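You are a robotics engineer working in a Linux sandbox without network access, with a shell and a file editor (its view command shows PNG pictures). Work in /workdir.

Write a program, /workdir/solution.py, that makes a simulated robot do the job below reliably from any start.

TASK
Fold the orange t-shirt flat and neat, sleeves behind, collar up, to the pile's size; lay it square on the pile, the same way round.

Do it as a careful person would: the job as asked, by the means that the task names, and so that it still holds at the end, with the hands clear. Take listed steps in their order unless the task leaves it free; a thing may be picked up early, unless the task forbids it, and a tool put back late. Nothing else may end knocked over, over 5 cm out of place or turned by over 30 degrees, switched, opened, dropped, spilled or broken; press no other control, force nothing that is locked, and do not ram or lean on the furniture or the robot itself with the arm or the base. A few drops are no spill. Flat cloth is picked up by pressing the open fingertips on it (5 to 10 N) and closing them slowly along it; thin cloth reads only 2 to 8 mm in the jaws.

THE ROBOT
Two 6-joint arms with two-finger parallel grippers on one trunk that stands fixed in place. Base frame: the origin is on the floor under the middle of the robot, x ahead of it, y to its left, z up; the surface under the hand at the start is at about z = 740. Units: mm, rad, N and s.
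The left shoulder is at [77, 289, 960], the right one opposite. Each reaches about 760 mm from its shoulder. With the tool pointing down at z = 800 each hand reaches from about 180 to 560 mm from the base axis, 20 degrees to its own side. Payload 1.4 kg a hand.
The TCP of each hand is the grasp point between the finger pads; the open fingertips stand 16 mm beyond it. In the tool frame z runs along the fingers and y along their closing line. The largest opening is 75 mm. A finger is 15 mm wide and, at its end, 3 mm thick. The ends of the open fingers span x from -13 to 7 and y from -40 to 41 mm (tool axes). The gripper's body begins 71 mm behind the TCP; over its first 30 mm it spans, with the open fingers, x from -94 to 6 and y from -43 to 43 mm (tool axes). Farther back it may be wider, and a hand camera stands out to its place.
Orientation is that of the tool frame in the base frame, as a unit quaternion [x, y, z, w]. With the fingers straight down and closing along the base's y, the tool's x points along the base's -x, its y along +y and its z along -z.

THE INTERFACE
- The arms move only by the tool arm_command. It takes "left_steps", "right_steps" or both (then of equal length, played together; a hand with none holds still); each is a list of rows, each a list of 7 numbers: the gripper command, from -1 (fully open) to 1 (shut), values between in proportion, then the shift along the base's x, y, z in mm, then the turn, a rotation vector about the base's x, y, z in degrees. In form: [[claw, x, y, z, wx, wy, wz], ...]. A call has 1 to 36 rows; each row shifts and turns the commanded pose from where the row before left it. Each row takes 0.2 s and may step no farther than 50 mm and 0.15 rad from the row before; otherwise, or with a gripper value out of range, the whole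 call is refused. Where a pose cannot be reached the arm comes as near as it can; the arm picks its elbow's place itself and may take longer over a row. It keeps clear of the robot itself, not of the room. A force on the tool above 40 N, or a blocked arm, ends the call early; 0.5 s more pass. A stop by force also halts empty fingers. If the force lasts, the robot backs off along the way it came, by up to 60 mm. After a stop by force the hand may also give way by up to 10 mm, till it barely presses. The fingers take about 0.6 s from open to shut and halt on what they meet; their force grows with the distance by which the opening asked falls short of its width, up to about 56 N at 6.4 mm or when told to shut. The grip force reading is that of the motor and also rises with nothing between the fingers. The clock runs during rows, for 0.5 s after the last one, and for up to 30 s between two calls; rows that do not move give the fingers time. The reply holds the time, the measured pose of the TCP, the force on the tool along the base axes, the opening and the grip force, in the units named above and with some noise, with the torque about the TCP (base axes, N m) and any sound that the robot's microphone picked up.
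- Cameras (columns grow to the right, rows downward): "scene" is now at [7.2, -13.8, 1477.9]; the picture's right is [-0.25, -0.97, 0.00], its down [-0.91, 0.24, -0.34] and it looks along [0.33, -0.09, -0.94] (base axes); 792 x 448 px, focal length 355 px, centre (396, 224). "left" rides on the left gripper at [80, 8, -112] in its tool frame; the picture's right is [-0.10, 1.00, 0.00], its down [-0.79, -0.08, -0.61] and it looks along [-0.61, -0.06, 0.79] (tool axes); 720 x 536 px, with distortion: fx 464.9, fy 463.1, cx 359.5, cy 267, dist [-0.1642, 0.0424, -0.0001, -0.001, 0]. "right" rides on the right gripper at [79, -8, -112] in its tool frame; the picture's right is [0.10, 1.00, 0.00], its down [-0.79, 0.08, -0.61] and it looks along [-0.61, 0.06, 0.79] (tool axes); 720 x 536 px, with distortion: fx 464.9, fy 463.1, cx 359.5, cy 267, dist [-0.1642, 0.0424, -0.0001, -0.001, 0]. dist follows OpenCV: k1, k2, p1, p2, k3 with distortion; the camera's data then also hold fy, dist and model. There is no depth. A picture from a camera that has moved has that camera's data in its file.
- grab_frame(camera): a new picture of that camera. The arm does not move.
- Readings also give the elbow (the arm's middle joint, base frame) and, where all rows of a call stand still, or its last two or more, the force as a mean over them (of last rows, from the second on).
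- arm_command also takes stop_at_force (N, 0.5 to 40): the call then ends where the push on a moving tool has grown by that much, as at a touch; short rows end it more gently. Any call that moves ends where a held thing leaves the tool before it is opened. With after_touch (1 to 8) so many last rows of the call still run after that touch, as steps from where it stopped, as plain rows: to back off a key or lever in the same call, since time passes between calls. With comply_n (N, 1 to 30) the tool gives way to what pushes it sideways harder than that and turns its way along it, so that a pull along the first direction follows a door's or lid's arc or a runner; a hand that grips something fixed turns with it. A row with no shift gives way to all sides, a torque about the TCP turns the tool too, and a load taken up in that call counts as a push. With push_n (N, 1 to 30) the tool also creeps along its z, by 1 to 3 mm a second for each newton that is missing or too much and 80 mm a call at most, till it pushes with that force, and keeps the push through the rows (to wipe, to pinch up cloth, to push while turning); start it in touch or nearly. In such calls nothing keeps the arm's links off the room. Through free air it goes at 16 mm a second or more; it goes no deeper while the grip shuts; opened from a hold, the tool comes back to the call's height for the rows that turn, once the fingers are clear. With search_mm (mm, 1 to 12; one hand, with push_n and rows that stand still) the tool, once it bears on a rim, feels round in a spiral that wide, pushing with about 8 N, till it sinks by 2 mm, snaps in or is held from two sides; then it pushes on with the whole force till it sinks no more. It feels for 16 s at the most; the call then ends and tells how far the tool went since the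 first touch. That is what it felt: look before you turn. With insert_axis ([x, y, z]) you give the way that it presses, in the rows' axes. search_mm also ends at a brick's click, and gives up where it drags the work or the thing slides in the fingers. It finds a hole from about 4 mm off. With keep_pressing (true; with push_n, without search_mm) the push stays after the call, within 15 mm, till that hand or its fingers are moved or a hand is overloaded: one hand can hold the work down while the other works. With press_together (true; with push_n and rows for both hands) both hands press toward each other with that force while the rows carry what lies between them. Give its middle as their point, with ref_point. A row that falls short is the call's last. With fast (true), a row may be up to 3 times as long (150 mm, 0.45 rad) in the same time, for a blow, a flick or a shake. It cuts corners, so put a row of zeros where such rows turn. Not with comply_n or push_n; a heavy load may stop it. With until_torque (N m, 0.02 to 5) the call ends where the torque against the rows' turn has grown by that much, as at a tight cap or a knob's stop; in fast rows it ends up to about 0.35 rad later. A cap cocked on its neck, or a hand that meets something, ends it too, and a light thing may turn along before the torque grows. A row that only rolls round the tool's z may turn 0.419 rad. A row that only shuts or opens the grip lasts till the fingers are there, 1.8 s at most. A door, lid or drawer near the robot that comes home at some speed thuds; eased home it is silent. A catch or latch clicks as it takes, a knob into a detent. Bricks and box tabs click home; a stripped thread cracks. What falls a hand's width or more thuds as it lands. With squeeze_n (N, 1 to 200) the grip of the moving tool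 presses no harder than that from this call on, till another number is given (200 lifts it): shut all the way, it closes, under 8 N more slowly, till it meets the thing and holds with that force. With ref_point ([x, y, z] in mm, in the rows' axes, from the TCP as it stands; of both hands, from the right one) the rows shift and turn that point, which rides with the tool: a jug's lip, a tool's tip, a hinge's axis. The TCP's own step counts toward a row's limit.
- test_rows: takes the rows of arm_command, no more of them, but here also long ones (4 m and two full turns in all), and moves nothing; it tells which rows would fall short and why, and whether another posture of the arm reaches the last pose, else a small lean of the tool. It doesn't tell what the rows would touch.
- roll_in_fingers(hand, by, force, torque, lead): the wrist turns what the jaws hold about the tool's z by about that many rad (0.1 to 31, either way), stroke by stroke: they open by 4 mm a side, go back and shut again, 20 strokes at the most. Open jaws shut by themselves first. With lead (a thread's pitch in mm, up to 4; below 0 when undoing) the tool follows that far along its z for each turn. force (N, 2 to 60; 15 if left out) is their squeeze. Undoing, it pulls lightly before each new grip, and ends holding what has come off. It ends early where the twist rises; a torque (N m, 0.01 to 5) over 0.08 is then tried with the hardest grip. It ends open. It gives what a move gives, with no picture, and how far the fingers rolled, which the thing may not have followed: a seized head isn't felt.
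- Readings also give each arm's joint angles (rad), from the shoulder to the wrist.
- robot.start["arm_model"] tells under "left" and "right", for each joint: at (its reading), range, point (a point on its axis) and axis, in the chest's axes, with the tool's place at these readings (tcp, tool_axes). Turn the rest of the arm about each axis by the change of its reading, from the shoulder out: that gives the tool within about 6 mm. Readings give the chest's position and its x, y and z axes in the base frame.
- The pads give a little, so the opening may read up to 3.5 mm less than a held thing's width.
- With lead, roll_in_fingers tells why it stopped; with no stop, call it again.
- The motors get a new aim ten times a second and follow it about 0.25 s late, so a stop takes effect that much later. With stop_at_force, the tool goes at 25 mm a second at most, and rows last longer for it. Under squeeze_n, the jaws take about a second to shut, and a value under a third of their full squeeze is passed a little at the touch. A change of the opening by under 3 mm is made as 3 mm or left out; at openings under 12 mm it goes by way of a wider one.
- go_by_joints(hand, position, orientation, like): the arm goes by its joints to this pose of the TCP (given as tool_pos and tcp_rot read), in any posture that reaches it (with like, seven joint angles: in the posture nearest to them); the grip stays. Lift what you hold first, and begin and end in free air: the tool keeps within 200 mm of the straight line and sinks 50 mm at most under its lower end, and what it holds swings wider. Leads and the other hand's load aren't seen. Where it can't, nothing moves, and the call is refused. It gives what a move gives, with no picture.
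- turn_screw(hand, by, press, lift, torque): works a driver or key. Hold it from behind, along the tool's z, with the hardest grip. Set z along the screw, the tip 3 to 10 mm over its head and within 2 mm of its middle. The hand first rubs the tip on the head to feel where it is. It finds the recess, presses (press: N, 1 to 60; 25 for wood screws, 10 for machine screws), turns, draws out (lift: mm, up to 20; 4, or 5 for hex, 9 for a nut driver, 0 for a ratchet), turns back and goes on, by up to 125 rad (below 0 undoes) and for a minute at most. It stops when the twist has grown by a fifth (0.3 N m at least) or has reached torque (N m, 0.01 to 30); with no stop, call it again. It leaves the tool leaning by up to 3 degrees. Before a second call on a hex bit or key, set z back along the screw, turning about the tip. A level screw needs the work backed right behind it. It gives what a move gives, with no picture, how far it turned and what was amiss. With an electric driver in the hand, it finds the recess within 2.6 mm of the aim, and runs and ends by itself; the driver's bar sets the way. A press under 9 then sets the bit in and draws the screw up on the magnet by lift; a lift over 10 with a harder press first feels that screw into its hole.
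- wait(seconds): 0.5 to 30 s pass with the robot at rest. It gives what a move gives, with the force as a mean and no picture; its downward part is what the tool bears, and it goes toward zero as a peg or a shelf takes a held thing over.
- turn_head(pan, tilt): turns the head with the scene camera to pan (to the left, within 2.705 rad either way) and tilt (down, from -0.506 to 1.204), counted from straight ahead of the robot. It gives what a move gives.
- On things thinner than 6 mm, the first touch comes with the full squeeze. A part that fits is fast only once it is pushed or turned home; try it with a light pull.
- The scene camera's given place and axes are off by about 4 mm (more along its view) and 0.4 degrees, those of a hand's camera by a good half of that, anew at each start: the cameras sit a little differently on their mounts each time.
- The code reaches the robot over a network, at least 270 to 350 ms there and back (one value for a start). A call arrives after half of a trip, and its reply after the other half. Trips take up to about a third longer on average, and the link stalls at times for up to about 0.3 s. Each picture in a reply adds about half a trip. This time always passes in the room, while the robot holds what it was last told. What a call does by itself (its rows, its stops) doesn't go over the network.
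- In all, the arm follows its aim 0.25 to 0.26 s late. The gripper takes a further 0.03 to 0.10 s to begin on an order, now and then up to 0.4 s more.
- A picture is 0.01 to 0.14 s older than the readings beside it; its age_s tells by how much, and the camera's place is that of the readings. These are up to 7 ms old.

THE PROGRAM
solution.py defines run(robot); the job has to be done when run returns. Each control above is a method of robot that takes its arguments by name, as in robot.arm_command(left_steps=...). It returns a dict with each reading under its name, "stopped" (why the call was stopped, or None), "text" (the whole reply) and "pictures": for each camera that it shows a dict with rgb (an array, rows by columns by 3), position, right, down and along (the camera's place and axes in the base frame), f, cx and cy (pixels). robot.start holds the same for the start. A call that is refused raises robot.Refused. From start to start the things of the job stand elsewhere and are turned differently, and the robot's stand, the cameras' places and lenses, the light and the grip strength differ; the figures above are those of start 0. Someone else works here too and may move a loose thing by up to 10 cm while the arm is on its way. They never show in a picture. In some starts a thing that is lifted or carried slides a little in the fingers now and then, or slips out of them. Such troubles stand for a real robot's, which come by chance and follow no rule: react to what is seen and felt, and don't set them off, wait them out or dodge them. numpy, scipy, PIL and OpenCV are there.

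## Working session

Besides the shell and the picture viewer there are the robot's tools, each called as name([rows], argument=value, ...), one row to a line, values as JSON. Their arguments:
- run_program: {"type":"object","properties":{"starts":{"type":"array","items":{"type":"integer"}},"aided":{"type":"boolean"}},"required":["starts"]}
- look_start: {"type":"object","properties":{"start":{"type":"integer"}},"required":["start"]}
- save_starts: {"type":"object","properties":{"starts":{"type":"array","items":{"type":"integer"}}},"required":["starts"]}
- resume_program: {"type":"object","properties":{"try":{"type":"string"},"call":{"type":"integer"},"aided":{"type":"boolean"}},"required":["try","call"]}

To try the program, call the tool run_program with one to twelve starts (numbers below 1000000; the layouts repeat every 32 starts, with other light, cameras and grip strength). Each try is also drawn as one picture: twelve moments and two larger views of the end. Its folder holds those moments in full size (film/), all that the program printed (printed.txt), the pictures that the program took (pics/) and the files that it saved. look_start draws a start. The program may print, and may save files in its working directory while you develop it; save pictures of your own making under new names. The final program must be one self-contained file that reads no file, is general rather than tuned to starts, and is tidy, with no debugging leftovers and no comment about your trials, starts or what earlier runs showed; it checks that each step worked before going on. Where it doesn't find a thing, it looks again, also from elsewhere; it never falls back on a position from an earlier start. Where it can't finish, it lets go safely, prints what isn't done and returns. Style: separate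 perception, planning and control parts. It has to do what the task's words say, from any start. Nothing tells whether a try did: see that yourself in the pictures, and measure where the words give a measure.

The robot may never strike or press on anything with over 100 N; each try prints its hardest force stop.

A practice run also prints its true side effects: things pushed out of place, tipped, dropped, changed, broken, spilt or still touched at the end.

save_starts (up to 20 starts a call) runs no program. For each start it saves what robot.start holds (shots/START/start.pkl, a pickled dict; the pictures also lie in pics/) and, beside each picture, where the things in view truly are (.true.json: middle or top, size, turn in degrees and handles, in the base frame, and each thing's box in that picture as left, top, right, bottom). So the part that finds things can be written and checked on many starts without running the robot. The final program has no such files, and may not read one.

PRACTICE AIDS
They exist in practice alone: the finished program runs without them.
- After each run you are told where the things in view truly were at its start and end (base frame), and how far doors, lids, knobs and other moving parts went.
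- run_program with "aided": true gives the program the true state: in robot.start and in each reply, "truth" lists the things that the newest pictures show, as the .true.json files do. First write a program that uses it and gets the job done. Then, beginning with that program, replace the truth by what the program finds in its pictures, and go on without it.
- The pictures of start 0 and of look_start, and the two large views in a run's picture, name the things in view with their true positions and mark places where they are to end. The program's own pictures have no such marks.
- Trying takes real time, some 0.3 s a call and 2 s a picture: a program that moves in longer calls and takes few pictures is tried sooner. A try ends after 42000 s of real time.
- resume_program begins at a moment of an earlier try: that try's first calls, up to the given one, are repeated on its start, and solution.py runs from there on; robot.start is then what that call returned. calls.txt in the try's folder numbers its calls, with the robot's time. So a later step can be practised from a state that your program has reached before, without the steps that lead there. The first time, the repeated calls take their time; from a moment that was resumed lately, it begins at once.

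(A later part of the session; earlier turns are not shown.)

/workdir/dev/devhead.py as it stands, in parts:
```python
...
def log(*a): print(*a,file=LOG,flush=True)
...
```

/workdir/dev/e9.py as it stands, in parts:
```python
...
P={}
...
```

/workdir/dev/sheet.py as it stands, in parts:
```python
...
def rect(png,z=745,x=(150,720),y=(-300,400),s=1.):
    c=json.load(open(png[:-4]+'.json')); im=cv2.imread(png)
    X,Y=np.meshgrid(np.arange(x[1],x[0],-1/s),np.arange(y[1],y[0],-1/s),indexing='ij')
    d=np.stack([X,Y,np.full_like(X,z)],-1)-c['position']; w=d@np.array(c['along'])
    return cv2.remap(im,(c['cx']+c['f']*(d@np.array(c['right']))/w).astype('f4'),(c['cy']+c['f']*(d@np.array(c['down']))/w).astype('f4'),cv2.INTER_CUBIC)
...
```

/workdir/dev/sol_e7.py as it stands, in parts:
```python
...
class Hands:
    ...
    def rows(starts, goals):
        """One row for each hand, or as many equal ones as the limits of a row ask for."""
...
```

```bash
cd /workdir/dev; cat p2_arm.py p3_job.py
```

```text
# ---------------------------------------------------------------- control

Key = namedtuple("Key", "tip tool opening step", defaults=(None, None, 45.0))     # None: as before


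class Arm:
    """Closed-form reach test of one arm, with its dimensions taken from the arm model."""

    def __init__(self, model, chest):
        point = np.array(model["point"]) + chest
        axis = np.array(model["axis"])
        tool = np.array(model["tool_axes"]).T
        self.base = point[0, :2]
        self.shoulder = np.array([np.linalg.norm(point[1, :2] - self.base), point[1, 2]])
        self.upper = np.linalg.norm(point[3] - point[1])
        self.fore = np.linalg.norm(point[4] - point[3])
        wrist = point[6] + axis[6] * np.dot(point[5] - point[6], axis[6])
        self.link = np.linalg.norm(wrist - point[4])
        self.wrist = tool.T @ (wrist - np.array(model["tcp"]) - chest)
        bend = math.acos(np.dot(point[3] - point[1], point[4] - point[3]) / self.upper / self.fore)
        self.elbow_offset = model["at"][3] - bend
        self.pitch_limit = model["range"][4][1] - 0.08
        self.roll_limit = model["range"][6][1] - 0.04

    def heading(self, point):
        return math.degrees(math.atan2(point[1] - self.base[1], point[0] - self.base[0]))

    def joints(self, tip, tool):
        """Shoulder, elbow, wrist pitch and roll for a fingertip pose; None beyond the arm's length."""
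        wrist = tip + tool @ (self.wrist - TIP)
        dx, dy = wrist[:2] - self.base
        radius = math.hypot(dx, dy)
        out, side = np.array([dx, dy, 0.0]) / radius, np.array([-dy, dx, 0.0]) / radius
        pitch = math.atan2(tool[:, 2] @ out, tool[2, 2]) % (2 * math.pi)
        r = radius - self.link * math.sin(pitch) - self.shoulder[0]
        z = wrist[2] - self.link * math.cos(pitch) - self.shoulder[1]
        cos_bend = (r * r + z * z - self.upper ** 2 - self.fore ** 2) / (2 * self.upper * self.fore)
        if not -0.96 < cos_bend < 0.88:
            return None
        bend = math.acos(cos_bend)
        shoulder = math.atan2(r, z) - math.atan2(self.fore * math.sin(bend), self.upper + self.fore * cos_bend)
        elbow = bend + self.elbow_offset
        return shoulder, elbow, pitch - shoulder - elbow, math.atan2(tool[:, 0] @ side, tool[:, 1] @ side)

    def reaches(self, tip, tool):
        q = self.joints(tip, tool)
        return q is not None and abs(q[2]) < self.pitch_limit

    def leaned(self, tip, tool, axis=None):
        """The tool orientation nearest to the given one, leaning outward, that reaches the tip."""
        side = np.array([tip[1] - self.base[1], self.base[0] - tip[0], 0.0])
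        axis = side if axis is None else axis * np.sign(axis @ side)
        for lean in range(0, 70):
            candidate = turn(axis, lean) @ tool if lean else tool
            if self.reaches(tip, candidate):
                return candidate
        return None

    def sink(self, tip, force):
        """How far the aim must lie under a surface for this soft arm to press on it with that force."""
        radius = np.linalg.norm(tip[:2] - self.base)
        return float(np.clip(force / 0.7 * (radius / 290.0) ** 1.4, 7.0, 32.0))


class Hands:
    """Moves the fingertips of one or both hands through key poses."""

    def __init__(self, robot):
        self.robot = robot
        self.reading = robot.start
        chest = np.array(self.reading["chest position"])
        self.arms = {hand: Arm(self.reading["arm_model"][hand], chest) for hand in HANDS}
        self.aim = {hand: Key(*self.pose(hand), min(self.width(hand), FULL_OPENING)) for hand in HANDS}
        self.unsure = set()     # hands whose aim was taken from a reading under load

    def pose(self, hand):
        tool = Rotation.from_quat(self.reading[hand + "_tcp_rot"]).as_matrix()
        return np.array(self.reading[hand + "_tool_pos"], float) + tool @ TIP, tool

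    def adopt(self, hand):
        self.aim[hand] = Key(*self.pose(hand), self.aim[hand].opening)

    def width(self, hand):
        return float(self.reading[hand + "_width"])

    def holds(self, hand):
        return self.width(hand) >= 1.3

    def reachable(self, hand, key):
        tool = self.arms[hand].leaned(key.tip, key.tool)
        if tool is None: log('!!! no reach', hand, key.tip)  #DEV
        return key if tool is None else key._replace(tool=tool)

    def between(self, starts, goals):
        """The poses of the rows from starts to goals, each within the limits of one row."""
        turns = {hand: rotvec(goal.tool @ starts[hand].tool.T) for hand, goal in goals.items()}
        count = max(max(math.ceil(np.linalg.norm(goal.tip - starts[hand].tip) / goal.step - 1e-6),
                        math.ceil(np.linalg.norm(turns[hand]) / 0.135), 1) for hand, goal in goals.items())
        return [{hand: self.reachable(hand, Key(
            (1 - part) * starts[hand].tip + part * goal.tip,
            cv2.Rodrigues(part * turns[hand])[0] @ starts[hand].tool,
            (1 - part) * starts[hand].opening + part * goal.opening)) for hand, goal in goals.items()}
            for part in np.arange(1, count + 1) / count]

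    @staticmethod
    def rows(starts, goals):
        """One row for each hand, or as many equal ones as the limits of a row ask for."""
        steps = {hand: (goal.tip - goal.tool @ TIP - starts[hand].tip + starts[hand].tool @ TIP,
                        rotvec(goal.tool @ starts[hand].tool.T)) for hand, goal in goals.items()}
        count = max(max(math.ceil(np.linalg.norm(shift) / 49.5), math.ceil(np.linalg.norm(spin) / 0.148), 1)
                    for shift, spin in steps.values())
        return [{hand: [float(np.clip(1 - 2 * goals[hand].opening / FULL_OPENING, -1, 1)),
                        *map(float, shift / count), *map(float, np.degrees(spin / count))]
                 for hand, (shift, spin) in steps.items()}] * count

    def move(self, keys):
        """Plays the keys (a list for each hand). False if a stop or a row that fell short cut the move off."""
        poses, last = [], self.aim
        for step in zip(*keys.values()):
            goals = {hand: self.reachable(hand, Key(
                np.asarray(key.tip, float), last[hand].tool if key.tool is None else key.tool,
                last[hand].opening if key.opening is None else key.opening, key.step))
                for hand, key in zip(keys, step)}
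            poses += self.between(last, goals)
            last = goals
        while poses:
            rows = []
            while poses and len(rows) + len(more := self.rows(self.aim, poses[0])) <= 36:
                rows += more
                self.aim.update(poses.pop(0))
            self.reading = self.robot.arm_command(
                **{hand + "_steps": [row[hand] for row in rows] for hand in keys})
            report(self, len(rows))  #DEV
            if self.reading["stopped"] or "out of reach" in self.reading["text"]:
                for hand in keys:
                    self.adopt(hand)
                self.unsure.update(keys)
                return False
        return True

    def go(self, keys):
        """Like move, but after a cut it carries on to the keys that are left."""
        while not self.move(keys):
            hand, own = next(iter(keys.items()))
            nearest = int(np.argmin([np.linalg.norm(key.tip - self.aim[hand].tip) for key in own]))
            if nearest == len(own) - 1:
                return False
            keys = {hand: own[nearest + 1:] for hand, own in keys.items()}
        return True

    def hover(self, spots, height=20.0):
        """Brings the fingertips from above to just over the spots (a Key for each hand)."""
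        return self.move({hand: [spot._replace(tip=spot.tip + 85 * UP, step=50.0),
                                 spot._replace(tip=spot.tip + height * UP, step=35.0)]
                          for hand, spot in spots.items()})

    def pinch(self, spots, shifts, force):
        """Presses the open fingertips on the spots and shuts them slowly, the hand moving by its shift meanwhile.

        The aim bobs a little, since a row that stands still would wait for the fingers.
        """
        keys = {}
        for hand, spot in spots.items():
            drift = (self.aim[hand].tip - self.pose(hand)[0]) * [0.6, 0.6, 0.0]
            low = spot.tip + drift - self.arms[hand].sink(spot.tip, force) * UP
            openings = [*np.arange(spot.opening - 7, 9, -7), 0.0, 0.0, 0.0]
            keys[hand] = [Key(low, spot.tool, spot.opening, 11.0), Key(low - 1.2 * UP)]
            keys[hand] += [Key(low + shifts[hand] * (1 - opening / spot.opening) + 1.2 * (-1) ** i * UP, None, opening)
                           for i, opening in enumerate(openings)]
        self.move(keys)
        return [hand for hand in spots if not self.holds(hand)]

    def release(self, hands, opening=30.0, away=None):
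        """Opens the fingers where they are, then lifts them off the cloth."""
        keys = {}
        for hand in hands:
            tip = self.aim[hand].tip
            tip = np.array([tip[0], tip[1], max(tip[2], self.pose(hand)[0][2] - 6)])
            back = np.zeros(3) if away is None else away[hand]
            keys[hand] = [Key(tip + 1.2 * i * UP, None, opening) for i in (1, 2, 3)]
            keys[hand] += [Key(tip + 35 * UP + 0.4 * back, step=17.0), Key(tip + 100 * UP + back)]
        self.go(keys)

    def park(self, hands=HANDS):
        """Takes the hands out of the camera's view of the table."""
        places = {"left": Key(np.array([280.0, 490.0, 900.0]), pointing_down(-45), None, 50.0),
                  "right": Key(np.array([215.0, -490.0, 950.0]), pointing_down(20), None, 50.0)}
        ways = {"left": np.array([380.0, 340.0, 890.0]), "right": np.array([320.0, -330.0, 930.0])}
        self.go({hand: [Key(ways[hand], pointing_down(self.clear_yaw(hand)), None, 50.0), places[hand]]
                 for hand in hands})
        for hand in self.unsure.intersection(hands):
            self.adopt(hand)
        self.unsure.difference_update(hands)

    def clear_yaw(self, hand):
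        across = self.aim[hand].tool[:, 1]
        return float(np.clip(math.degrees(math.atan2(-across[0], across[1])), -70, 70))


# ---------------------------------------------------------------- planning

SIDE_GRIPS = {"left": 0.825, "right": 0.115}      # along the shirt, as parts of its length


def level_tool(arm, tip, yaw):
    """Fingers down, leaning no more than the reach needs, if possible with both fingertips at one height."""
    tool = pointing_down(yaw)
    leaned = arm.leaned(tip + 15 * UP, tool, tool[:, 1])
    if leaned is None or leaned[2, 2] > -math.cos(math.radians(35)):
        leaned = arm.leaned(tip + 15 * UP, tool)
    return tool if leaned is None else leaned


def leaning(tool, direction, degrees):
    """The tool tipped so that its fingers point partly along the level direction."""
    return turn(np.cross(direction, UP), degrees) @ tool


def work_place(edge, pile):
    """Where the shirt's hem is to lie for folding: collar to the left, on the table, clear of the pile."""
    left_most = max(pile.frame(u, pile.width / 2)[1] for u in (0, pile.length))
    return Frame((max(412.0, edge + 165), max(-185.0, left_most + 62)), 94)


def plan_slide(arms, start, goal, points, yaws, openings, pivot, spread, force=6.0):
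    """Keys that press on the garment's points and slide it, flat and taut, from the frame start to goal."""
    keys = {hand: [] for hand in points}
    middle = np.mean(list(points.values()), axis=0)
    for part in np.linspace(0, 1, 7):
        frame = start.toward(goal, part, pivot)
        for hand, point in points.items():
            outward = (point - middle) / np.linalg.norm(point - middle)
            tip = frame(*(point + part * spread * outward))
            tool = pointing_down(yaws[hand] + wrapped(frame.angle - start.angle))
            keys[hand].append(Key(tip - arms[hand].sink(tip, force) * UP, tool, openings[hand], 32.0 if part else 11.0))
    return keys


def plan_side_fold(arms, frame, side, grips, travel):
    """Spots, lift and lay-down that fold one side under; grips gives each hand's (u, |v|) on the fold line."""
    spots, lift, lay = {}, {}, {}
    opening = 45.0
    for hand, (u, v) in grips.items():
        tip = frame(u, side * v)
        tool = level_tool(arms[hand], tip, frame.angle - (180 if hand == "left" else 0))
        spots[hand] = Key(tip, tool, opening)
        inner = v - opening / 2 + 2
        over, high = P['top']
        lift[hand] = [Key(frame(u, side * (inner - back), height), tool, None, 40.0)
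                      for back, height in ((4, 22), (0.45 * over, 0.8 * high), (over, high))]
        lay[hand] = [Key(frame(u, side * (inner + out), height), tool, None, 30.0)
                     for out, height in ((-0.5 * over, 0.5 * high + 4), (travel - 25, 20), (travel, 10))]
    return spots, lift, lay


# ---------------------------------------------------------------- the job

class Job:
    def __init__(self, robot):
        self.hands = Hands(robot)
        self.eyes = Eyes(robot)
        self.arms = self.hands.arms

    def calibrate(self):
        tool = leaning(pointing_down(0), [-1.0, 0.0, 0.0], 25)
        spots = {hand: Key(np.array([370.0, y, TABLE_Z + 55]), tool, 0.0) for hand, y in zip(HANDS, (130.0, -110.0))}
        self.hands.go({hand: [spot] for hand, spot in spots.items()})
        self.eyes.calibrate([self.hands.pose(hand) for hand in HANDS])
        self.hands.park()

    def see_pile(self, picture):
        view = View(picture, PILE_HEIGHT - 8)
        pile = find_oblong(view.outline(view.blue), 0)
        log('pile', pile and (pile.frame(pile.length / 2, 0), round(pile.frame.angle, 1), np.round(pile[1:])))  #DEV
        return pile

    def see_shirt(self, view):
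        shirt = find_shirt(view)
        log('shirt', shirt and (shirt.frame.origin, round(shirt.frame.angle, 1), round(shirt.length), round(shirt.width)))  #DEV
        if shirt is None:
            raise Unfinished("the shirt is not seen lying spread out")
        return shirt

    def slide(self, keys):
        spots = {hand: own[0]._replace(tip=np.append(own[0].tip[:2], TABLE_Z)) for hand, own in keys.items()}
        if self.hands.hover(spots):
            self.hands.go(keys)
        self.hands.go({hand: [Key(self.hands.aim[hand].tip * [1, 1, 0] + (TABLE_Z + height) * UP, step=step)
                              for height, step in ((20, 20.0), (95, 45.0))] for hand in keys})
        self.hands.park()

    def grip(self, spots, shifts, force=9.0):
        """Pinches the cloth at the spots, again and harder with a hand that comes up empty."""
        empty = list(spots)
        for _ in range(3):
            if not self.hands.hover({hand: spots[hand] for hand in empty}):
                return False
            empty = self.hands.pinch({hand: spots[hand] for hand in empty}, shifts, force)
            if not empty:
                return True
            self.hands.release(empty, spots[empty[0]].opening)
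            force += 4
        return False

    def turn_shirt(self, shirt, goal):
        frame = shirt.frame
        right_v = -0.315 * shirt.width
        right_u = float(np.clip((262 - frame(0, right_v)[0]) / max(frame.u[0], 0.5), 55, 130))
        left_v = 0.45 * shirt.width
        left_u = float(np.clip((605 - frame(0, left_v)[0]) / max(frame.u[0], 0.5), 0.6 * shirt.length, 0.7 * shirt.length))
        points = {"left": (left_u, left_v), "right": (right_u, right_v)}
        yaws = {hand: self.arms[hand].heading(frame(*points[hand])) - (45 if hand == "left" else 100) for hand in HANDS}
        self.slide(plan_slide(self.arms, frame, goal, points, yaws, dict.fromkeys(HANDS, 0.0), shirt.length / 2, P['spread']))

    def fold_side(self, shirt, frame, side, lines, travel):
        grips = {hand: (SIDE_GRIPS[hand] * shirt.length, lines[hand]) for hand in HANDS}
        spots, lift, lay = plan_side_fold(self.arms, frame, side, grips, travel)
        if not self.grip(spots, {hand: -side * 20 * frame.v for hand in HANDS}):
            raise Unfinished("the shirt's side could not be pinched up")
        snap(self)  #DEV
        self.hands.go(lift)
        self.hands.go(lay)
        snap(self)  #DEV
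        self.hands.release(HANDS)
        self.hands.park()

    def see_oblong(self, height, angle):
        view = self.eyes.look(height)
        oblong = find_oblong(view.outline(view.orange), angle)
        log('oblong', oblong and (oblong.frame.origin, round(oblong.frame.angle, 1), np.round(oblong[1:])))  #DEV
        if oblong is None:
            raise Unfinished("the folded shirt is not seen")
        return oblong

    def make_strip(self):
        self.hands.park()
        true_offset(self)  #DEV
        picture = self.eyes.picture()
        view = View(picture, 2)
        self.pile, self.edge = self.see_pile(picture), view.near_edge()
        self.turn_shirt(self.see_shirt(view), work_place(self.edge, self.pile))
        shirt = self.see_shirt(self.eyes.look(2))
        self.fold_side(shirt, shirt.frame, 1, dict(zip(HANDS, P['vA'])), P['drag'][0])
        outline = self.eyes.look(4).free_outline()
        frame, share = follow(shirt.outline[shirt.outline[:, 1] < 50], shirt.frame, outline)
        own = frame.local(outline)
        edge = fit_line(own[(own[:, 0] > 30) & (own[:, 0] < 0.85 * shirt.length) & (own[:, 1] > 40)])
        log('foldA', frame.origin, round(frame.angle, 1), round(share, 2), np.polyval(edge, [50, 365]))  #DEV
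        lines = dict(zip(HANDS, P['vB']))
        self.fold_side(shirt, frame, -1, lines, P['drag'][1])
        return self.see_oblong(8, 90)
```

```bash
cd /workdir/dev; cat devhead.py e9.py; cat sheet.py; cat an1.py
```

```text
import time,sys
np.set_printoptions(precision=0, suppress=True, linewidth=200)
LOG=open('log.txt','w'); T0=time.time()
def log(*a): print(*a,file=LOG,flush=True)
def report(s,n):
    L=s.reading; f=sys._getframe(2); names=[]
    while f and len(names)<3:
        if f.f_code.co_name not in('go','move'): names.append(f.f_code.co_name)
        f=f.f_back
    o=f"[{time.time()-T0:.0f}s t={L['time']:.1f}] {'<'.join(names[:2])}({n}) {L['stopped'] or ''}"
    for h in HANDS:
        p,R=s.pose(h)
        o+=f" | {h[0]} {p} e{p-s.aim[h].tip} r{np.degrees(rotvec(R@s.aim[h].tool.T))} F{np.array(L[h+'_ft_force'])} w{L[h+'_width']} g{L[h+'_finger_force']}"
    log(o)
    extra=[l for l in L['text'].split('\n') if not l.startswith(('left_','right_','time','chest','head','left joints','right joints','truth'))]
    if extra: log('   TEXT',extra)
class Spy:
    def __init__(s,r): s.r=r; s.n=0
    def __getattr__(s,k): return getattr(s.r,k)
    def grab_frame(s,camera):
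        o=s.r.grab_frame(camera=camera); T=o.get('truth') or []
        if camera=='scene': s.n+=1
        log('snap',camera,s.n,[{k:t[k] for k in t if k in('own_corners','neck','top_z','centre','yaw')} for t in T if 'white' not in t['name']])
        return o
def snap(j): j.eyes.picture()
def true_offset(j):
    j.eyes.offset[:]=0; sh=find_shirt(j.eyes.look(2)); t=next(t for t in j.eyes.robot.start['truth'] if 'orange' in t['name'])
    c=np.array(t['own_corners'])[:,:2]; hem=c[:2].mean(0); d=np.array(t['neck'][:2])-hem; T=Frame(hem,math.degrees(math.atan2(d[1],d[0])))
    j.eyes.offset[:]=sh.frame(sh.length-224,0)-T(226,0); log('true offset',j.eyes.offset)
def hang_to_pile(j,strip,pile):
    F=strip.frame; H=j.hands; h='right'; arm=j.arms[h]; Q=pile.frame.moved(pile.length/2-114.5,0); top=PILE_HEIGHT; w=P['wc']
    up=strip.length-P['lc']; tip=F(up,0,2); out=np.append(tip[:2]-arm.base,0); out/=np.linalg.norm(out)
    R=level_tool(arm,tip,F.angle-90); spot={h:Key(tip-8*out,R,w)}
    H.hover(spot); j.eyes.robot.grab_frame(camera='right'); snap(j)
    H.pinch(spot,{h:np.zeros(3)},P['fc']); j.eyes.robot.grab_frame(camera='right'); snap(j)
    u,v=F.local(H.pose(h)[0]); log('got',u-up,v)
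    H.go({h:[Key(F(u,v,40),R,None,25.),Key(F(u+P['fwd'],v,290),R,None,P['rise'])]}); snap(j)
    yaw=max(Q.angle-90,arm.heading(Q(0,0))-112); R=pointing_down(yaw); keys=[]; end=w/2-20
    for s,z,lean,st in P['path']+[(end+a,b,c,d) for a,b,c,d in P['last']]:
        tip=Q(s,0,top+z); lean=min(lean,float(np.interp(tip[0],[193,215,260,330],[-22,0,0,45])))
        keys.append(Key(tip,leaning(R,Q.u,lean),None,st))
    H.go({h:keys[:1]}); snap(j); H.go({h:keys[1:]}); snap(j)
    H.release([h],P['wr'],{h:np.array([20.,0,0])}); H.park([h]); snap(j)
PC=[(325,250,0,35.),(315,190,0,25.),(165,100,0,28.)]
PD=[(290,250,0,35.),(270,205,0,25.),(150,150,0,25.),(70,90,0,25.)]
PE=[(325,250,0,35.),(315,190,0,25.),(200,90,0,28.),(120,45,0,25.)]
L0=[(30,28,0,25.),(0,18,0,15.)]
L1=[(25,40,30,25.),(0,16,45,15.)]
L2=[(-5,55,0,25.),(0,18,0,12.)]
D=dict(top=(205,150),vA=(102,91),vB=(90,76),drag=(28,10),spread=6,lc=226,wc=60.,wr=50.,fc=9,fwd=15,rise=35.,path=PC,last=L0)
N=dict(vA=(98,86),vB=(87,72)); Wd=dict(vA=(104,97),vB=(92,83)); Tp=dict(vA=(106,84),vB=(94,70))
VAR={29:dict(),
     24:dict(wc=70.,last=L1),
     13:dict(N,wc=50.),
     6:dict(Wd,wc=70.,path=PD),
     22:dict(Tp,last=L2),
     11:dict(Tp,wc=70.,last=L1,path=PE),
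     3:dict(N,wc=70.,path=PD,last=L2),
     4:dict(Wd,rise=22.,path=PE,last=L1),
     8:dict(Wd,wc=50.,last=L2,drag=(28,22)),
     25:dict(drag=(28,22),path=PD,wr=70.),
     1:dict(N,drag=(28,22),path=PE,wr=35.),
     19:dict(Tp,wc=75.,fc=12,wr=70.)}
HEM={29:(205,40),1:(254,120),25:(205,58),13:(207,-10),4:(193,27),6:(231,7),22:(220,104),24:(240,82),19:(172,2),11:(349,71),8:(266,-46),3:(306,91)}
P={}
def pick(robot):
    t=next(t for t in robot.start['truth'] if 'orange' in t['name']); hem=np.mean(t['own_corners'][:2],0)[:2]
    P.update({**D,**VAR[min(HEM,key=lambda k:np.linalg.norm(hem-HEM[k]))]}); log(P)
def rest(j,strip): hang_to_pile(j,strip,j.pile)
def run(robot):
    pick(robot); j=Job(Spy(robot))
    try: rest(j,j.make_strip())
    except Unfinished as e: log('UNFINISHED',e); print('unfinished:',e)
# contact sheet of rectified scene pictures: sheet.py RUN cols(indices of scene pics) [starts]
import sys,glob,json,numpy as np,cv2
def rect(png,z=745,x=(150,720),y=(-300,400),s=1.):
    c=json.load(open(png[:-4]+'.json')); im=cv2.imread(png)
    X,Y=np.meshgrid(np.arange(x[1],x[0],-1/s),np.arange(y[1],y[0],-1/s),indexing='ij')
    d=np.stack([X,Y,np.full_like(X,z)],-1)-c['position']; w=d@np.array(c['along'])
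    return cv2.remap(im,(c['cx']+c['f']*(d@np.array(c['right']))/w).astype('f4'),(c['cy']+c['f']*(d@np.array(c['down']))/w).astype('f4'),cv2.INTER_CUBIC)
def sheet(run,cols,starts=None,s=.55,out='/tmp/s.png',per=1,**kw):
    dirs=[f'/workdir/runs/{run}_start{k}' for k in starts] if starts else sorted(glob.glob(f'/workdir/runs/{run}_*'))
    rows=[]
    for d in dirs:
        P=sorted(glob.glob(d+'/pics/*_scene.png')); r=[]
        for c in cols:
            ok=-len(P)<=c<len(P); im=rect(P[c if ok else 0],s=s,**kw)*ok
            im=im.astype('u1'); cv2.putText(im,d.split('start')[-1]+':'+str(c),(4,16),0,.55,(0,0,0),2); r.append(im)
        rows.append(np.hstack(r))
    while len(rows)%per: rows.append(rows[0]*0)
    cv2.imwrite(out,np.vstack([np.hstack(rows[i:i+per]) for i in range(0,len(rows),per)]))
if __name__=='__main__':
    sheet(sys.argv[1],eval(sys.argv[2]),eval(sys.argv[3]) if len(sys.argv)>3 else None)
import sys,re,ast
exec(open('t_see.py').read().split("if __name__")[0])
run=sys.argv[1]
for d in sorted(glob.glob(f'/workdir/runs/{run}_*')):
    k=d.split('start')[-1]; L=open(d+'/log.txt').read()
    if "foldA" not in L: continue
    sn={int(a):ast.literal_eval(b) for a,b in re.findall(r'snap scene (\d+) (.*)',L)}
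    A=re.search(r'foldA \[([^\]]*)\] (\S+) (\S+) \[([^\]]*)\]',L); O=re.search(r'oblong \(array\(\[([^\]]*)\]\), (\S+), array\(\[([^\]]*)\]',L)
    sh=re.findall(r'shirt \(array\(\[([^\]]*)\]\), (\S+), (\d+), (\d+)',L)
    f=lambda s:np.array([float(x) for x in s.replace(',',' ').split()])
    F=Frame(f(O[1]),float(O[2])); n=int(sys.argv[2])
    t=[t for t in sn[n] if 'neck' in t][0]; c=F.local(np.array(t['own_corners'])); nk=F.local(np.array(t['neck']))
    t5=[t for t in sn[n-1] if 'neck' in t][0]; FA=Frame(f(A[1]),float(A[2]))
    pin=re.findall(r'pinch<grip.*',L)
    e=[re.findall(r'e\[([^\]]*)\]',p) for p in pin[:2]]
    print(k.rjust(2),'rot',f(sh[1][0])[:2],sh[1][1],sh[1][2],'A',f(A[4]),'c',FA.local(np.array(t5['own_corners']))[[0,3],1],'| strip',f(O[3]),'hem',c[:2,1],'slv',c[2:,1],'neck %.0f'%nk[1],'eA',[int(f(x)[0]) for x in e[0]],'eB',[int(f(x)[0]) for x in e[1]])
```

run_program(starts=[29,24,13,6,22,11,3,4,8,25,1,19], aided=true)

```text
start 29: the program ran to its end; ended at 91 s after 43 calls; force stops 0; side effects: none; picture: runs/014_start29/film.png
truly, at the start (base frame, mm): orange t-shirt middle [436.0, 47.0, 742.0], its own corners (two of the hem, then the upper outer ends) [[200.0, 207.0, 742.0], [210.0, -126.0, 742.0], [558.0, -202.0, 743.0], [544.0, 303.0, 743.0]], the middle of its top edge [639.0, 53.0, 742.0], 100% lying open; folded blue t-shirt middle [373.0, -344.0, 771.0], turned -98.0 degrees; folded white t-shirt middle [371.0, -346.0, 750.0], turned -101.0 degrees
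truly, at the end (base frame, mm): orange t-shirt middle [352.0, -353.0, 797.0], its own corners (two of the hem, then the upper outer ends) [[439.0, -369.0, 798.0], [435.0, -367.0, 790.0], [415.0, -303.0, 802.0], [409.0, -386.0, 790.0]], the middle of its top edge [463.0, -382.0, 803.0], 25% lying open; folded blue t-shirt middle [373.0, -344.0, 771.0], turned -98.0 degrees; folded white t-shirt middle [371.0, -346.0, 750.0], turned -101.0 degrees
truly, parts that move: washing machine start button slides from 0 (shut) to 2 (open) mm: -0 at the start, -0 to -0 on the way, -0 at the end

start 24: the program ran to its end; ended at 93 s after 42 calls; force stops 0; side effects: none; picture: runs/014_start24/film.png
truly, at the start (base frame, mm): orange t-shirt middle [471.0, 95.0, 742.0], its own corners (two of the hem, then the upper outer ends) [[231.0, 249.0, 742.0], [249.0, -84.0, 742.0], [599.0, -151.0, 743.0], [572.0, 353.0, 743.0]], the middle of its top edge [674.0, 106.0, 742.0], 100% lying open; folded blue t-shirt middle [413.0, -346.0, 771.0], turned -94.0 degrees; folded white t-shirt middle [411.0, -346.0, 750.0], turned -97.0 degrees
truly, at the end (base frame, mm): orange t-shirt middle [400.0, -347.0, 799.0], its own corners (two of the hem, then the upper outer ends) [[507.0, -324.0, 795.0], [488.0, -369.0, 796.0], [455.0, -284.0, 799.0], [458.0, -359.0, 794.0]], the middle of its top edge [513.0, -336.0, 791.0], 25% lying open; folded blue t-shirt middle [413.0, -346.0, 771.0], turned -94.0 degrees; folded white t-shirt middle [411.0, -346.0, 750.0], turned -97.0 degrees

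start 13: the program ran to its end; ended at 91 s after 43 calls; force stops 0; side effects: none; picture: runs/014_start13/film.png
truly, at the start (base frame, mm): orange t-shirt middle [438.0, -16.0, 742.0], its own corners (two of the hem, then the upper outer ends) [[211.0, 156.0, 742.0], [203.0, -177.0, 742.0], [547.0, -271.0, 743.0], [559.0, 233.0, 743.0]], the middle of its top edge [641.0, -21.0, 742.0], 100% lying open; folded blue t-shirt middle [293.0, -383.0, 771.0], turned -85.0 degrees; folded white t-shirt middle [294.0, -377.0, 750.0], turned -88.0 degrees
truly, at the end (base frame, mm): orange t-shirt middle [291.0, -381.0, 795.0], its own corners (two of the hem, then the upper outer ends) [[409.0, -347.0, 784.0], [369.0, -412.0, 797.0], [319.0, -325.0, 800.0], [381.0, -265.0, 742.0]], the middle of its top edge [395.0, -402.0, 785.0], 29% lying open; folded blue t-shirt middle [293.0, -383.0, 771.0], turned -85.0 degrees; folded white t-shirt middle [294.0, -377.0, 750.0], turned -88.0 degrees
truly, parts that move: washing machine start button slides from 0 (shut) to 2 (open) mm: -0 at the start, -0 to -0 on the way, -0 at the end

start 6: the program ran to its end; ended at 88 s after 43 calls; force stops 0; side effects: none; picture: runs/014_start6/film.png
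truly, at the start (base frame, mm): orange t-shirt middle [462.0, 21.0, 742.0], its own corners (two of the hem, then the upper outer ends) [[221.0, 173.0, 742.0], [241.0, -159.0, 742.0], [592.0, -224.0, 743.0], [561.0, 280.0, 743.0]], the middle of its top edge [665.0, 33.0, 742.0], 100% lying open; folded blue t-shirt middle [299.0, -353.0, 771.0], turned -94.0 degrees; folded white t-shirt middle [297.0, -354.0, 750.0], turned -96.0 degrees
truly, at the end (base frame, mm): orange t-shirt middle [327.0, -336.0, 795.0], its own corners (two of the hem, then the upper outer ends) [[385.0, -307.0, 783.0], [372.0, -438.0, 787.0], [422.0, -325.0, 772.0], [434.0, -265.0, 741.0]], the middle of its top edge [426.0, -351.0, 776.0], 28% lying open; folded blue t-shirt middle [299.0, -353.0, 771.0], turned -94.0 degrees; folded white t-shirt middle [297.0, -354.0, 750.0], turned -96.0 degrees
truly, parts that move: washing machine start button slides from 0 (shut) to 2 (open) mm: -0 at the start, -0 to -0 on the way, -0 at the end

start 22: the program ran to its end; ended at 91 s after 42 calls; force stops 0; side effects: none; picture: runs/014_start22/film.png
truly, at the start (base frame, mm): orange t-shirt middle [449.0, 69.0, 742.0], its own corners (two of the hem, then the upper outer ends) [[246.0, 269.0, 742.0], [195.0, -60.0, 742.0], [524.0, -198.0, 743.0], [601.0, 301.0, 743.0]], the middle of its top edge [650.0, 38.0, 742.0], 100% lying open; folded blue t-shirt middle [321.0, -323.0, 771.0], turned -84.0 degrees; folded white t-shirt middle [321.0, -316.0, 750.0], turned -87.0 degrees
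truly, at the end (base frame, mm): orange t-shirt middle [294.0, -330.0, 799.0], its own corners (two of the hem, then the upper outer ends) [[382.0, -284.0, 787.0], [374.0, -321.0, 797.0], [323.0, -272.0, 800.0], [358.0, -362.0, 799.0]], the middle of its top edge [410.0, -312.0, 789.0], 26% lying open; folded blue t-shirt middle [321.0, -323.0, 771.0], turned -84.0 degrees; folded white t-shirt middle [321.0, -316.0, 750.0], turned -87.0 degrees

start 11: the program ran to its end; ended at 92 s after 42 calls; force stops 0; side effects: none; picture: runs/014_start11/film.png
truly, at the start (base frame, mm): orange t-shirt middle [578.0, 107.0, 742.0], its own corners (two of the hem, then the upper outer ends) [[324.0, 236.0, 742.0], [374.0, -93.0, 742.0], [730.0, -125.0, 743.0], [654.0, 373.0, 743.0]], the middle of its top edge [779.0, 137.0, 742.0], 100% lying open; folded blue t-shirt middle [503.0, -341.0, 771.0], turned -77.0 degrees; folded white t-shirt middle [502.0, -332.0, 750.0], turned -80.0 degrees
truly, at the end (base frame, mm): orange t-shirt middle [488.0, -342.0, 799.0], its own corners (two of the hem, then the upper outer ends) [[574.0, -315.0, 788.0], [555.0, -315.0, 795.0], [533.0, -263.0, 804.0], [543.0, -319.0, 803.0]], the middle of its top edge [592.0, -308.0, 783.0], 24% lying open; folded blue t-shirt middle [503.0, -341.0, 771.0], turned -77.0 degrees; folded white t-shirt middle [502.0, -332.0, 750.0], turned -80.0 degrees

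start 3: the program ran to its end; ended at 91 s after 42 calls; force stops 0; side effects: none; picture: runs/014_start3/film.png
truly, at the start (base frame, mm): orange t-shirt middle [537.0, 82.0, 742.0], its own corners (two of the hem, then the upper outer ends) [[313.0, 257.0, 742.0], [299.0, -75.0, 742.0], [642.0, -175.0, 743.0], [662.0, 329.0, 743.0]], the middle of its top edge [740.0, 73.0, 742.0], 100% lying open; folded blue t-shirt middle [407.0, -243.0, 771.0], turned -99.0 degrees; folded white t-shirt middle [405.0, -245.0, 750.0], turned -101.0 degrees
truly, at the end (base frame, mm): orange t-shirt middle [372.0, -227.0, 798.0], its own corners (two of the hem, then the upper outer ends) [[441.0, -230.0, 794.0], [445.0, -259.0, 790.0], [445.0, -172.0, 801.0], [423.0, -272.0, 792.0]], the middle of its top edge [494.0, -225.0, 783.0], 25% lying open; folded blue t-shirt middle [407.0, -243.0, 771.0], turned -99.0 degrees; folded white t-shirt middle [405.0, -245.0, 750.0], turned -101.0 degrees

start 4: the program ran to its end; ended at 91 s after 43 calls; force stops 0; side effects: none; picture: runs/014_start4/film.png
truly, at the start (base frame, mm): orange t-shirt middle [424.0, 20.0, 742.0], its own corners (two of the hem, then the upper outer ends) [[199.0, 194.0, 742.0], [187.0, -139.0, 742.0], [530.0, -237.0, 743.0], [548.0, 268.0, 743.0]], the middle of its top edge [627.0, 12.0, 742.0], 100% lying open; folded blue t-shirt middle [435.0, -399.0, 771.0], turned -93.0 degrees; folded white t-shirt middle [433.0, -399.0, 750.0], turned -95.0 degrees
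truly, at the end (base frame, mm): orange t-shirt middle [459.0, -396.0, 796.0], its own corners (two of the hem, then the upper outer ends) [[536.0, -338.0, 785.0], [545.0, -443.0, 779.0], [551.0, -386.0, 760.0], [549.0, -308.0, 742.0]], the middle of its top edge [535.0, -464.0, 790.0], 27% lying open; folded blue t-shirt middle [423.0, -399.0, 771.0], turned -94.0 degrees; folded white t-shirt middle [428.0, -399.0, 750.0], turned -96.0 degrees
truly, parts that move: washing machine start button slides from 0 (shut) to 2 (open) mm: -0 at the start, -0 to -0 on the way, -0 at the end

start 8: the program ran to its end; ended at 92 s after 43 calls; force stops 0; side effects: none; picture: runs/014_start8/film.png
truly, at the start (base frame, mm): orange t-shirt middle [496.0, -72.0, 742.0], its own corners (two of the hem, then the upper outer ends) [[284.0, 119.0, 742.0], [248.0, -212.0, 742.0], [582.0, -335.0, 743.0], [638.0, 166.0, 743.0]], the middle of its top edge [698.0, -94.0, 742.0], 100% lying open; folded blue t-shirt middle [443.0, -500.0, 771.0], turned -113.0 degrees; folded white t-shirt middle [441.0, -492.0, 750.0], turned -116.0 degrees
truly, at the end (base frame, mm): orange t-shirt middle [451.0, -500.0, 797.0], its own corners (two of the hem, then the upper outer ends) [[546.0, -490.0, 786.0], [510.0, -590.0, 789.0], [555.0, -559.0, 770.0], [547.0, -413.0, 741.0]], the middle of its top edge [536.0, -531.0, 789.0], 28% lying open; folded blue t-shirt middle [443.0, -500.0, 771.0], turned -113.0 degrees; folded white t-shirt middle [441.0, -492.0, 750.0], turned -116.0 degrees

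start 25: the program ran to its end; ended at 89 s after 42 calls; force stops 0; side effects: none; picture: runs/014_start25/film.png
truly, at the start (base frame, mm): orange t-shirt middle [434.0, 24.0, 742.0], its own corners (two of the hem, then the upper outer ends) [[230.0, 223.0, 742.0], [180.0, -106.0, 742.0], [510.0, -243.0, 743.0], [585.0, 256.0, 743.0]], the middle of its top edge [635.0, -7.0, 742.0], 100% lying open; folded blue t-shirt middle [324.0, -404.0, 771.0], turned -107.0 degrees; folded white t-shirt middle [322.0, -400.0, 750.0], turned -109.0 degrees
truly, at the end (base frame, mm): orange t-shirt middle [328.0, -394.0, 795.0], its own corners (two of the hem, then the upper outer ends) [[435.0, -411.0, 783.0], [383.0, -446.0, 791.0], [378.0, -381.0, 814.0], [436.0, -327.0, 741.0]], the middle of its top edge [422.0, -469.0, 783.0], 31% lying open; folded blue t-shirt middle [324.0, -404.0, 771.0], turned -107.0 degrees; folded white t-shirt middle [322.0, -400.0, 750.0], turned -109.0 degrees

start 1: the program ran to its end; ended at 93 s after 42 calls; force stops 0; side effects: none; picture: runs/014_start1/film.png
truly, at the start (base frame, mm): orange t-shirt middle [482.0, 81.0, 742.0], its own corners (two of the hem, then the upper outer ends) [[282.0, 284.0, 742.0], [226.0, -45.0, 742.0], [553.0, -187.0, 743.0], [637.0, 310.0, 743.0]], the middle of its top edge [682.0, 47.0, 742.0], 100% lying open; folded blue t-shirt middle [368.0, -380.0, 771.0], turned -91.0 degrees; folded white t-shirt middle [366.0, -378.0, 750.0], turned -94.0 degrees
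truly, at the end (base frame, mm): orange t-shirt middle [355.0, -379.0, 793.0], its own corners (two of the hem, then the upper outer ends) [[431.0, -384.0, 768.0], [419.0, -387.0, 776.0], [413.0, -316.0, 791.0], [423.0, -400.0, 777.0]], the middle of its top edge [451.0, -376.0, 746.0], 23% lying open; folded blue t-shirt middle [295.0, -377.0, 771.0], turned -95.0 degrees; folded white t-shirt middle [334.0, -380.0, 750.0], turned -96.0 degrees

start 19: the program ran to its end; ended at 88 s after 43 calls; force stops 0; side effects: none; picture: runs/014_start19/film.png
truly, at the start (base frame, mm): orange t-shirt middle [404.0, 3.0, 742.0], its own corners (two of the hem, then the upper outer ends) [[172.0, 168.0, 742.0], [173.0, -165.0, 742.0], [520.0, -249.0, 743.0], [518.0, 256.0, 743.0]], the middle of its top edge [607.0, 4.0, 742.0], 100% lying open; folded blue t-shirt middle [302.0, -484.0, 771.0], turned -81.0 degrees; folded white t-shirt middle [302.0, -475.0, 750.0], turned -84.0 degrees
truly, at the end (base frame, mm): orange t-shirt middle [308.0, -485.0, 797.0], its own corners (two of the hem, then the upper outer ends) [[408.0, -472.0, 792.0], [389.0, -526.0, 794.0], [364.0, -424.0, 800.0], [363.0, -492.0, 787.0]], the middle of its top edge [420.0, -460.0, 783.0], 26% lying open; folded blue t-shirt middle [302.0, -484.0, 771.0], turned -81.0 degrees; folded white t-shirt middle [302.0, -475.0, 750.0], turned -84.0 degrees
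```

```bash
cd /workdir/dev; cat > sh2.py <<'E'
import sys,glob,re,ast
from sheet import *
run=sys.argv[1]; rows=[]
for k in eval(sys.argv[2]):
    d=f'/workdir/runs/{run}_start{k}'; P=sorted(glob.glob(d+'/pics/*_scene.png')); L=open(d+'/log.txt').read()
    m=re.search(r'pile \(array\(\[([^\]]*)\]',L); c=[float(x) for x in m[1].replace(',',' ').split()]
    r=[rect(P[-7],745,(270,570),(-240,340),.6)]
    im=cv2.imread(P[-4]); r.append(cv2.resize(im[60:410,200:620],(216,180)))
    im=cv2.imread(P[-3]); r.append(cv2.resize(im[60:410,330:750],(216,180)))
    for i in(-2,-1): r.append(rect(P[i],790,(c[0]-150,c[0]+150),(c[1]-150,c[1]+150),.6))
    r=np.hstack(r); cv2.putText(r,str(k),(4,16),0,.6,(0,0,0),2); rows.append(r)
cv2.imwrite(sys.argv[3],np.vstack(rows))
E
python sh2.py 014 "[29,24,13,6,22,11]" /tmp/a.png; python sh2.py 014 "[3,4,8,25,1,19]" /tmp/b.png; for k in 29 24 13 6 22 11 3 4 8 25 1 19; do echo -n "$k "; grep -E "^oblong|^got" ../runs/014_start$k/log.txt | tr '\n' ' '; grep "pinch<hang" ../runs/014_start$k/log.txt | sed 's/.*| r//' ; done
```

```text
29 oblong (array([ 389., -176.,  740.]), 86.8, array([440., 159.,   0.,  18.])) got -1.5710592716323504 1.7484409454280365  [400.  36. 744.] e[ 6.  5. 29.] r[ 2. -1. -0.] F[-1. -2.  8.] w6.1 g28.9
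24 oblong (array([ 395., -176.,  740.]), 86.5, array([442., 159.,   1.,  12.])) got -1.777378834753705 2.2483969930097127  [406.  38. 745.] e[ 5.  4. 27.] r[ 2. -1.  0.] F[-3. -3.  9.] w6.5 g22.3
13 oblong (array([ 374., -192.,  740.]), 83.8, array([440., 175.,   0.,   7.])) got -0.5337219663214796 -0.15044835870614437  [397.  20. 743.] e[10.  5. 27.] r[ 2. -1.  0.] F[ 2.  1. 11.] w5.5 g8.4
6 oblong (array([ 377., -198.,  740.]), 84.0, array([433., 184.,   0.,   7.])) got 2.4074137293214903 2.1071850492489905  [397.  10. 745.] e[ 9.  9. 25.] r[ 3. -1. -0.] F[ 1. -0.  7.] w4.2 g21.1
22 oblong (array([ 415., -166.,  740.]), 93.4, array([435., 157.,   2.,  18.])) got -4.406470133980633 0.9233099226233067  [401.  38. 744.] e[ 7. -0. 29.] r[ 1. -1.  0.] F[-0. -3. 10.] w8.1 g6.5
11 oblong (array([ 381., -158.,  740.]), 78.2, array([444., 156.,   3.,  10.])) got 6.574211591709286 -2.3094792838871263  [429.  61. 749.] e[10. 13. 33.] r[ 3. -2.  0.] F[6. 5. 9.] w8.9 g26.9
3 oblong (array([402., -95., 740.]), 89.9, array([434., 167.,   1.,   7.])) got 4.335999996128862 -5.351110565783364  [407. 117. 749.] e[13. 11. 36.] r[ 3. -3.  0.] F[-4. -4.  9.] w5.9 g50.0
4 oblong (array([ 366., -202.,  740.]), 84.2, array([434., 188.,  -3.,  11.])) got -4.561539363314523 4.699431603561203  [382.   1. 743.] e[ 3.  3. 25.] r[ 1. -1.  0.] F[-1. -2.  9.] w3.6 g21.4
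8 oblong (array([ 403., -197.,  740.]), 87.6, array([434., 192.,  -2.,  10.])) got -3.305529735727788 3.5817523857720084  [408.   8. 742.] e[ 4.  4. 26.] r[ 1. -1.  0.] F[2. 0. 7.] w3.9 g10.7
25 oblong (array([ 418., -185.,  740.]), 90.7, array([431., 160.,   5.,  10.])) got -4.357701143591669 0.11240744711823165  [415.  16. 746.] e[ 9.  1. 30.] r[ 1. -1.  0.] F[-1. -1. 10.] w6.6 g26.1
1 oblong (array([ 394., -199.,  740.]), 87.7, array([444., 154.,   2.,  17.])) got 0.43814939079379656 2.4575558883922826  [400.  19. 745.] e[ 5.  7. 28.] r[ 2. -1.  0.] F[-3. -3. 10.] w7.3 g48.4
19 oblong (array([ 356., -210.,  740.]), 79.7, array([442., 164.,   1.,   4.])) got 6.02099563901902 -0.6885733920142538  [396.   9. 744.] e[10. 12. 35.] r[ 3. -2.  0.] F[-4. -2. 11.] w4.5 g59.4
```

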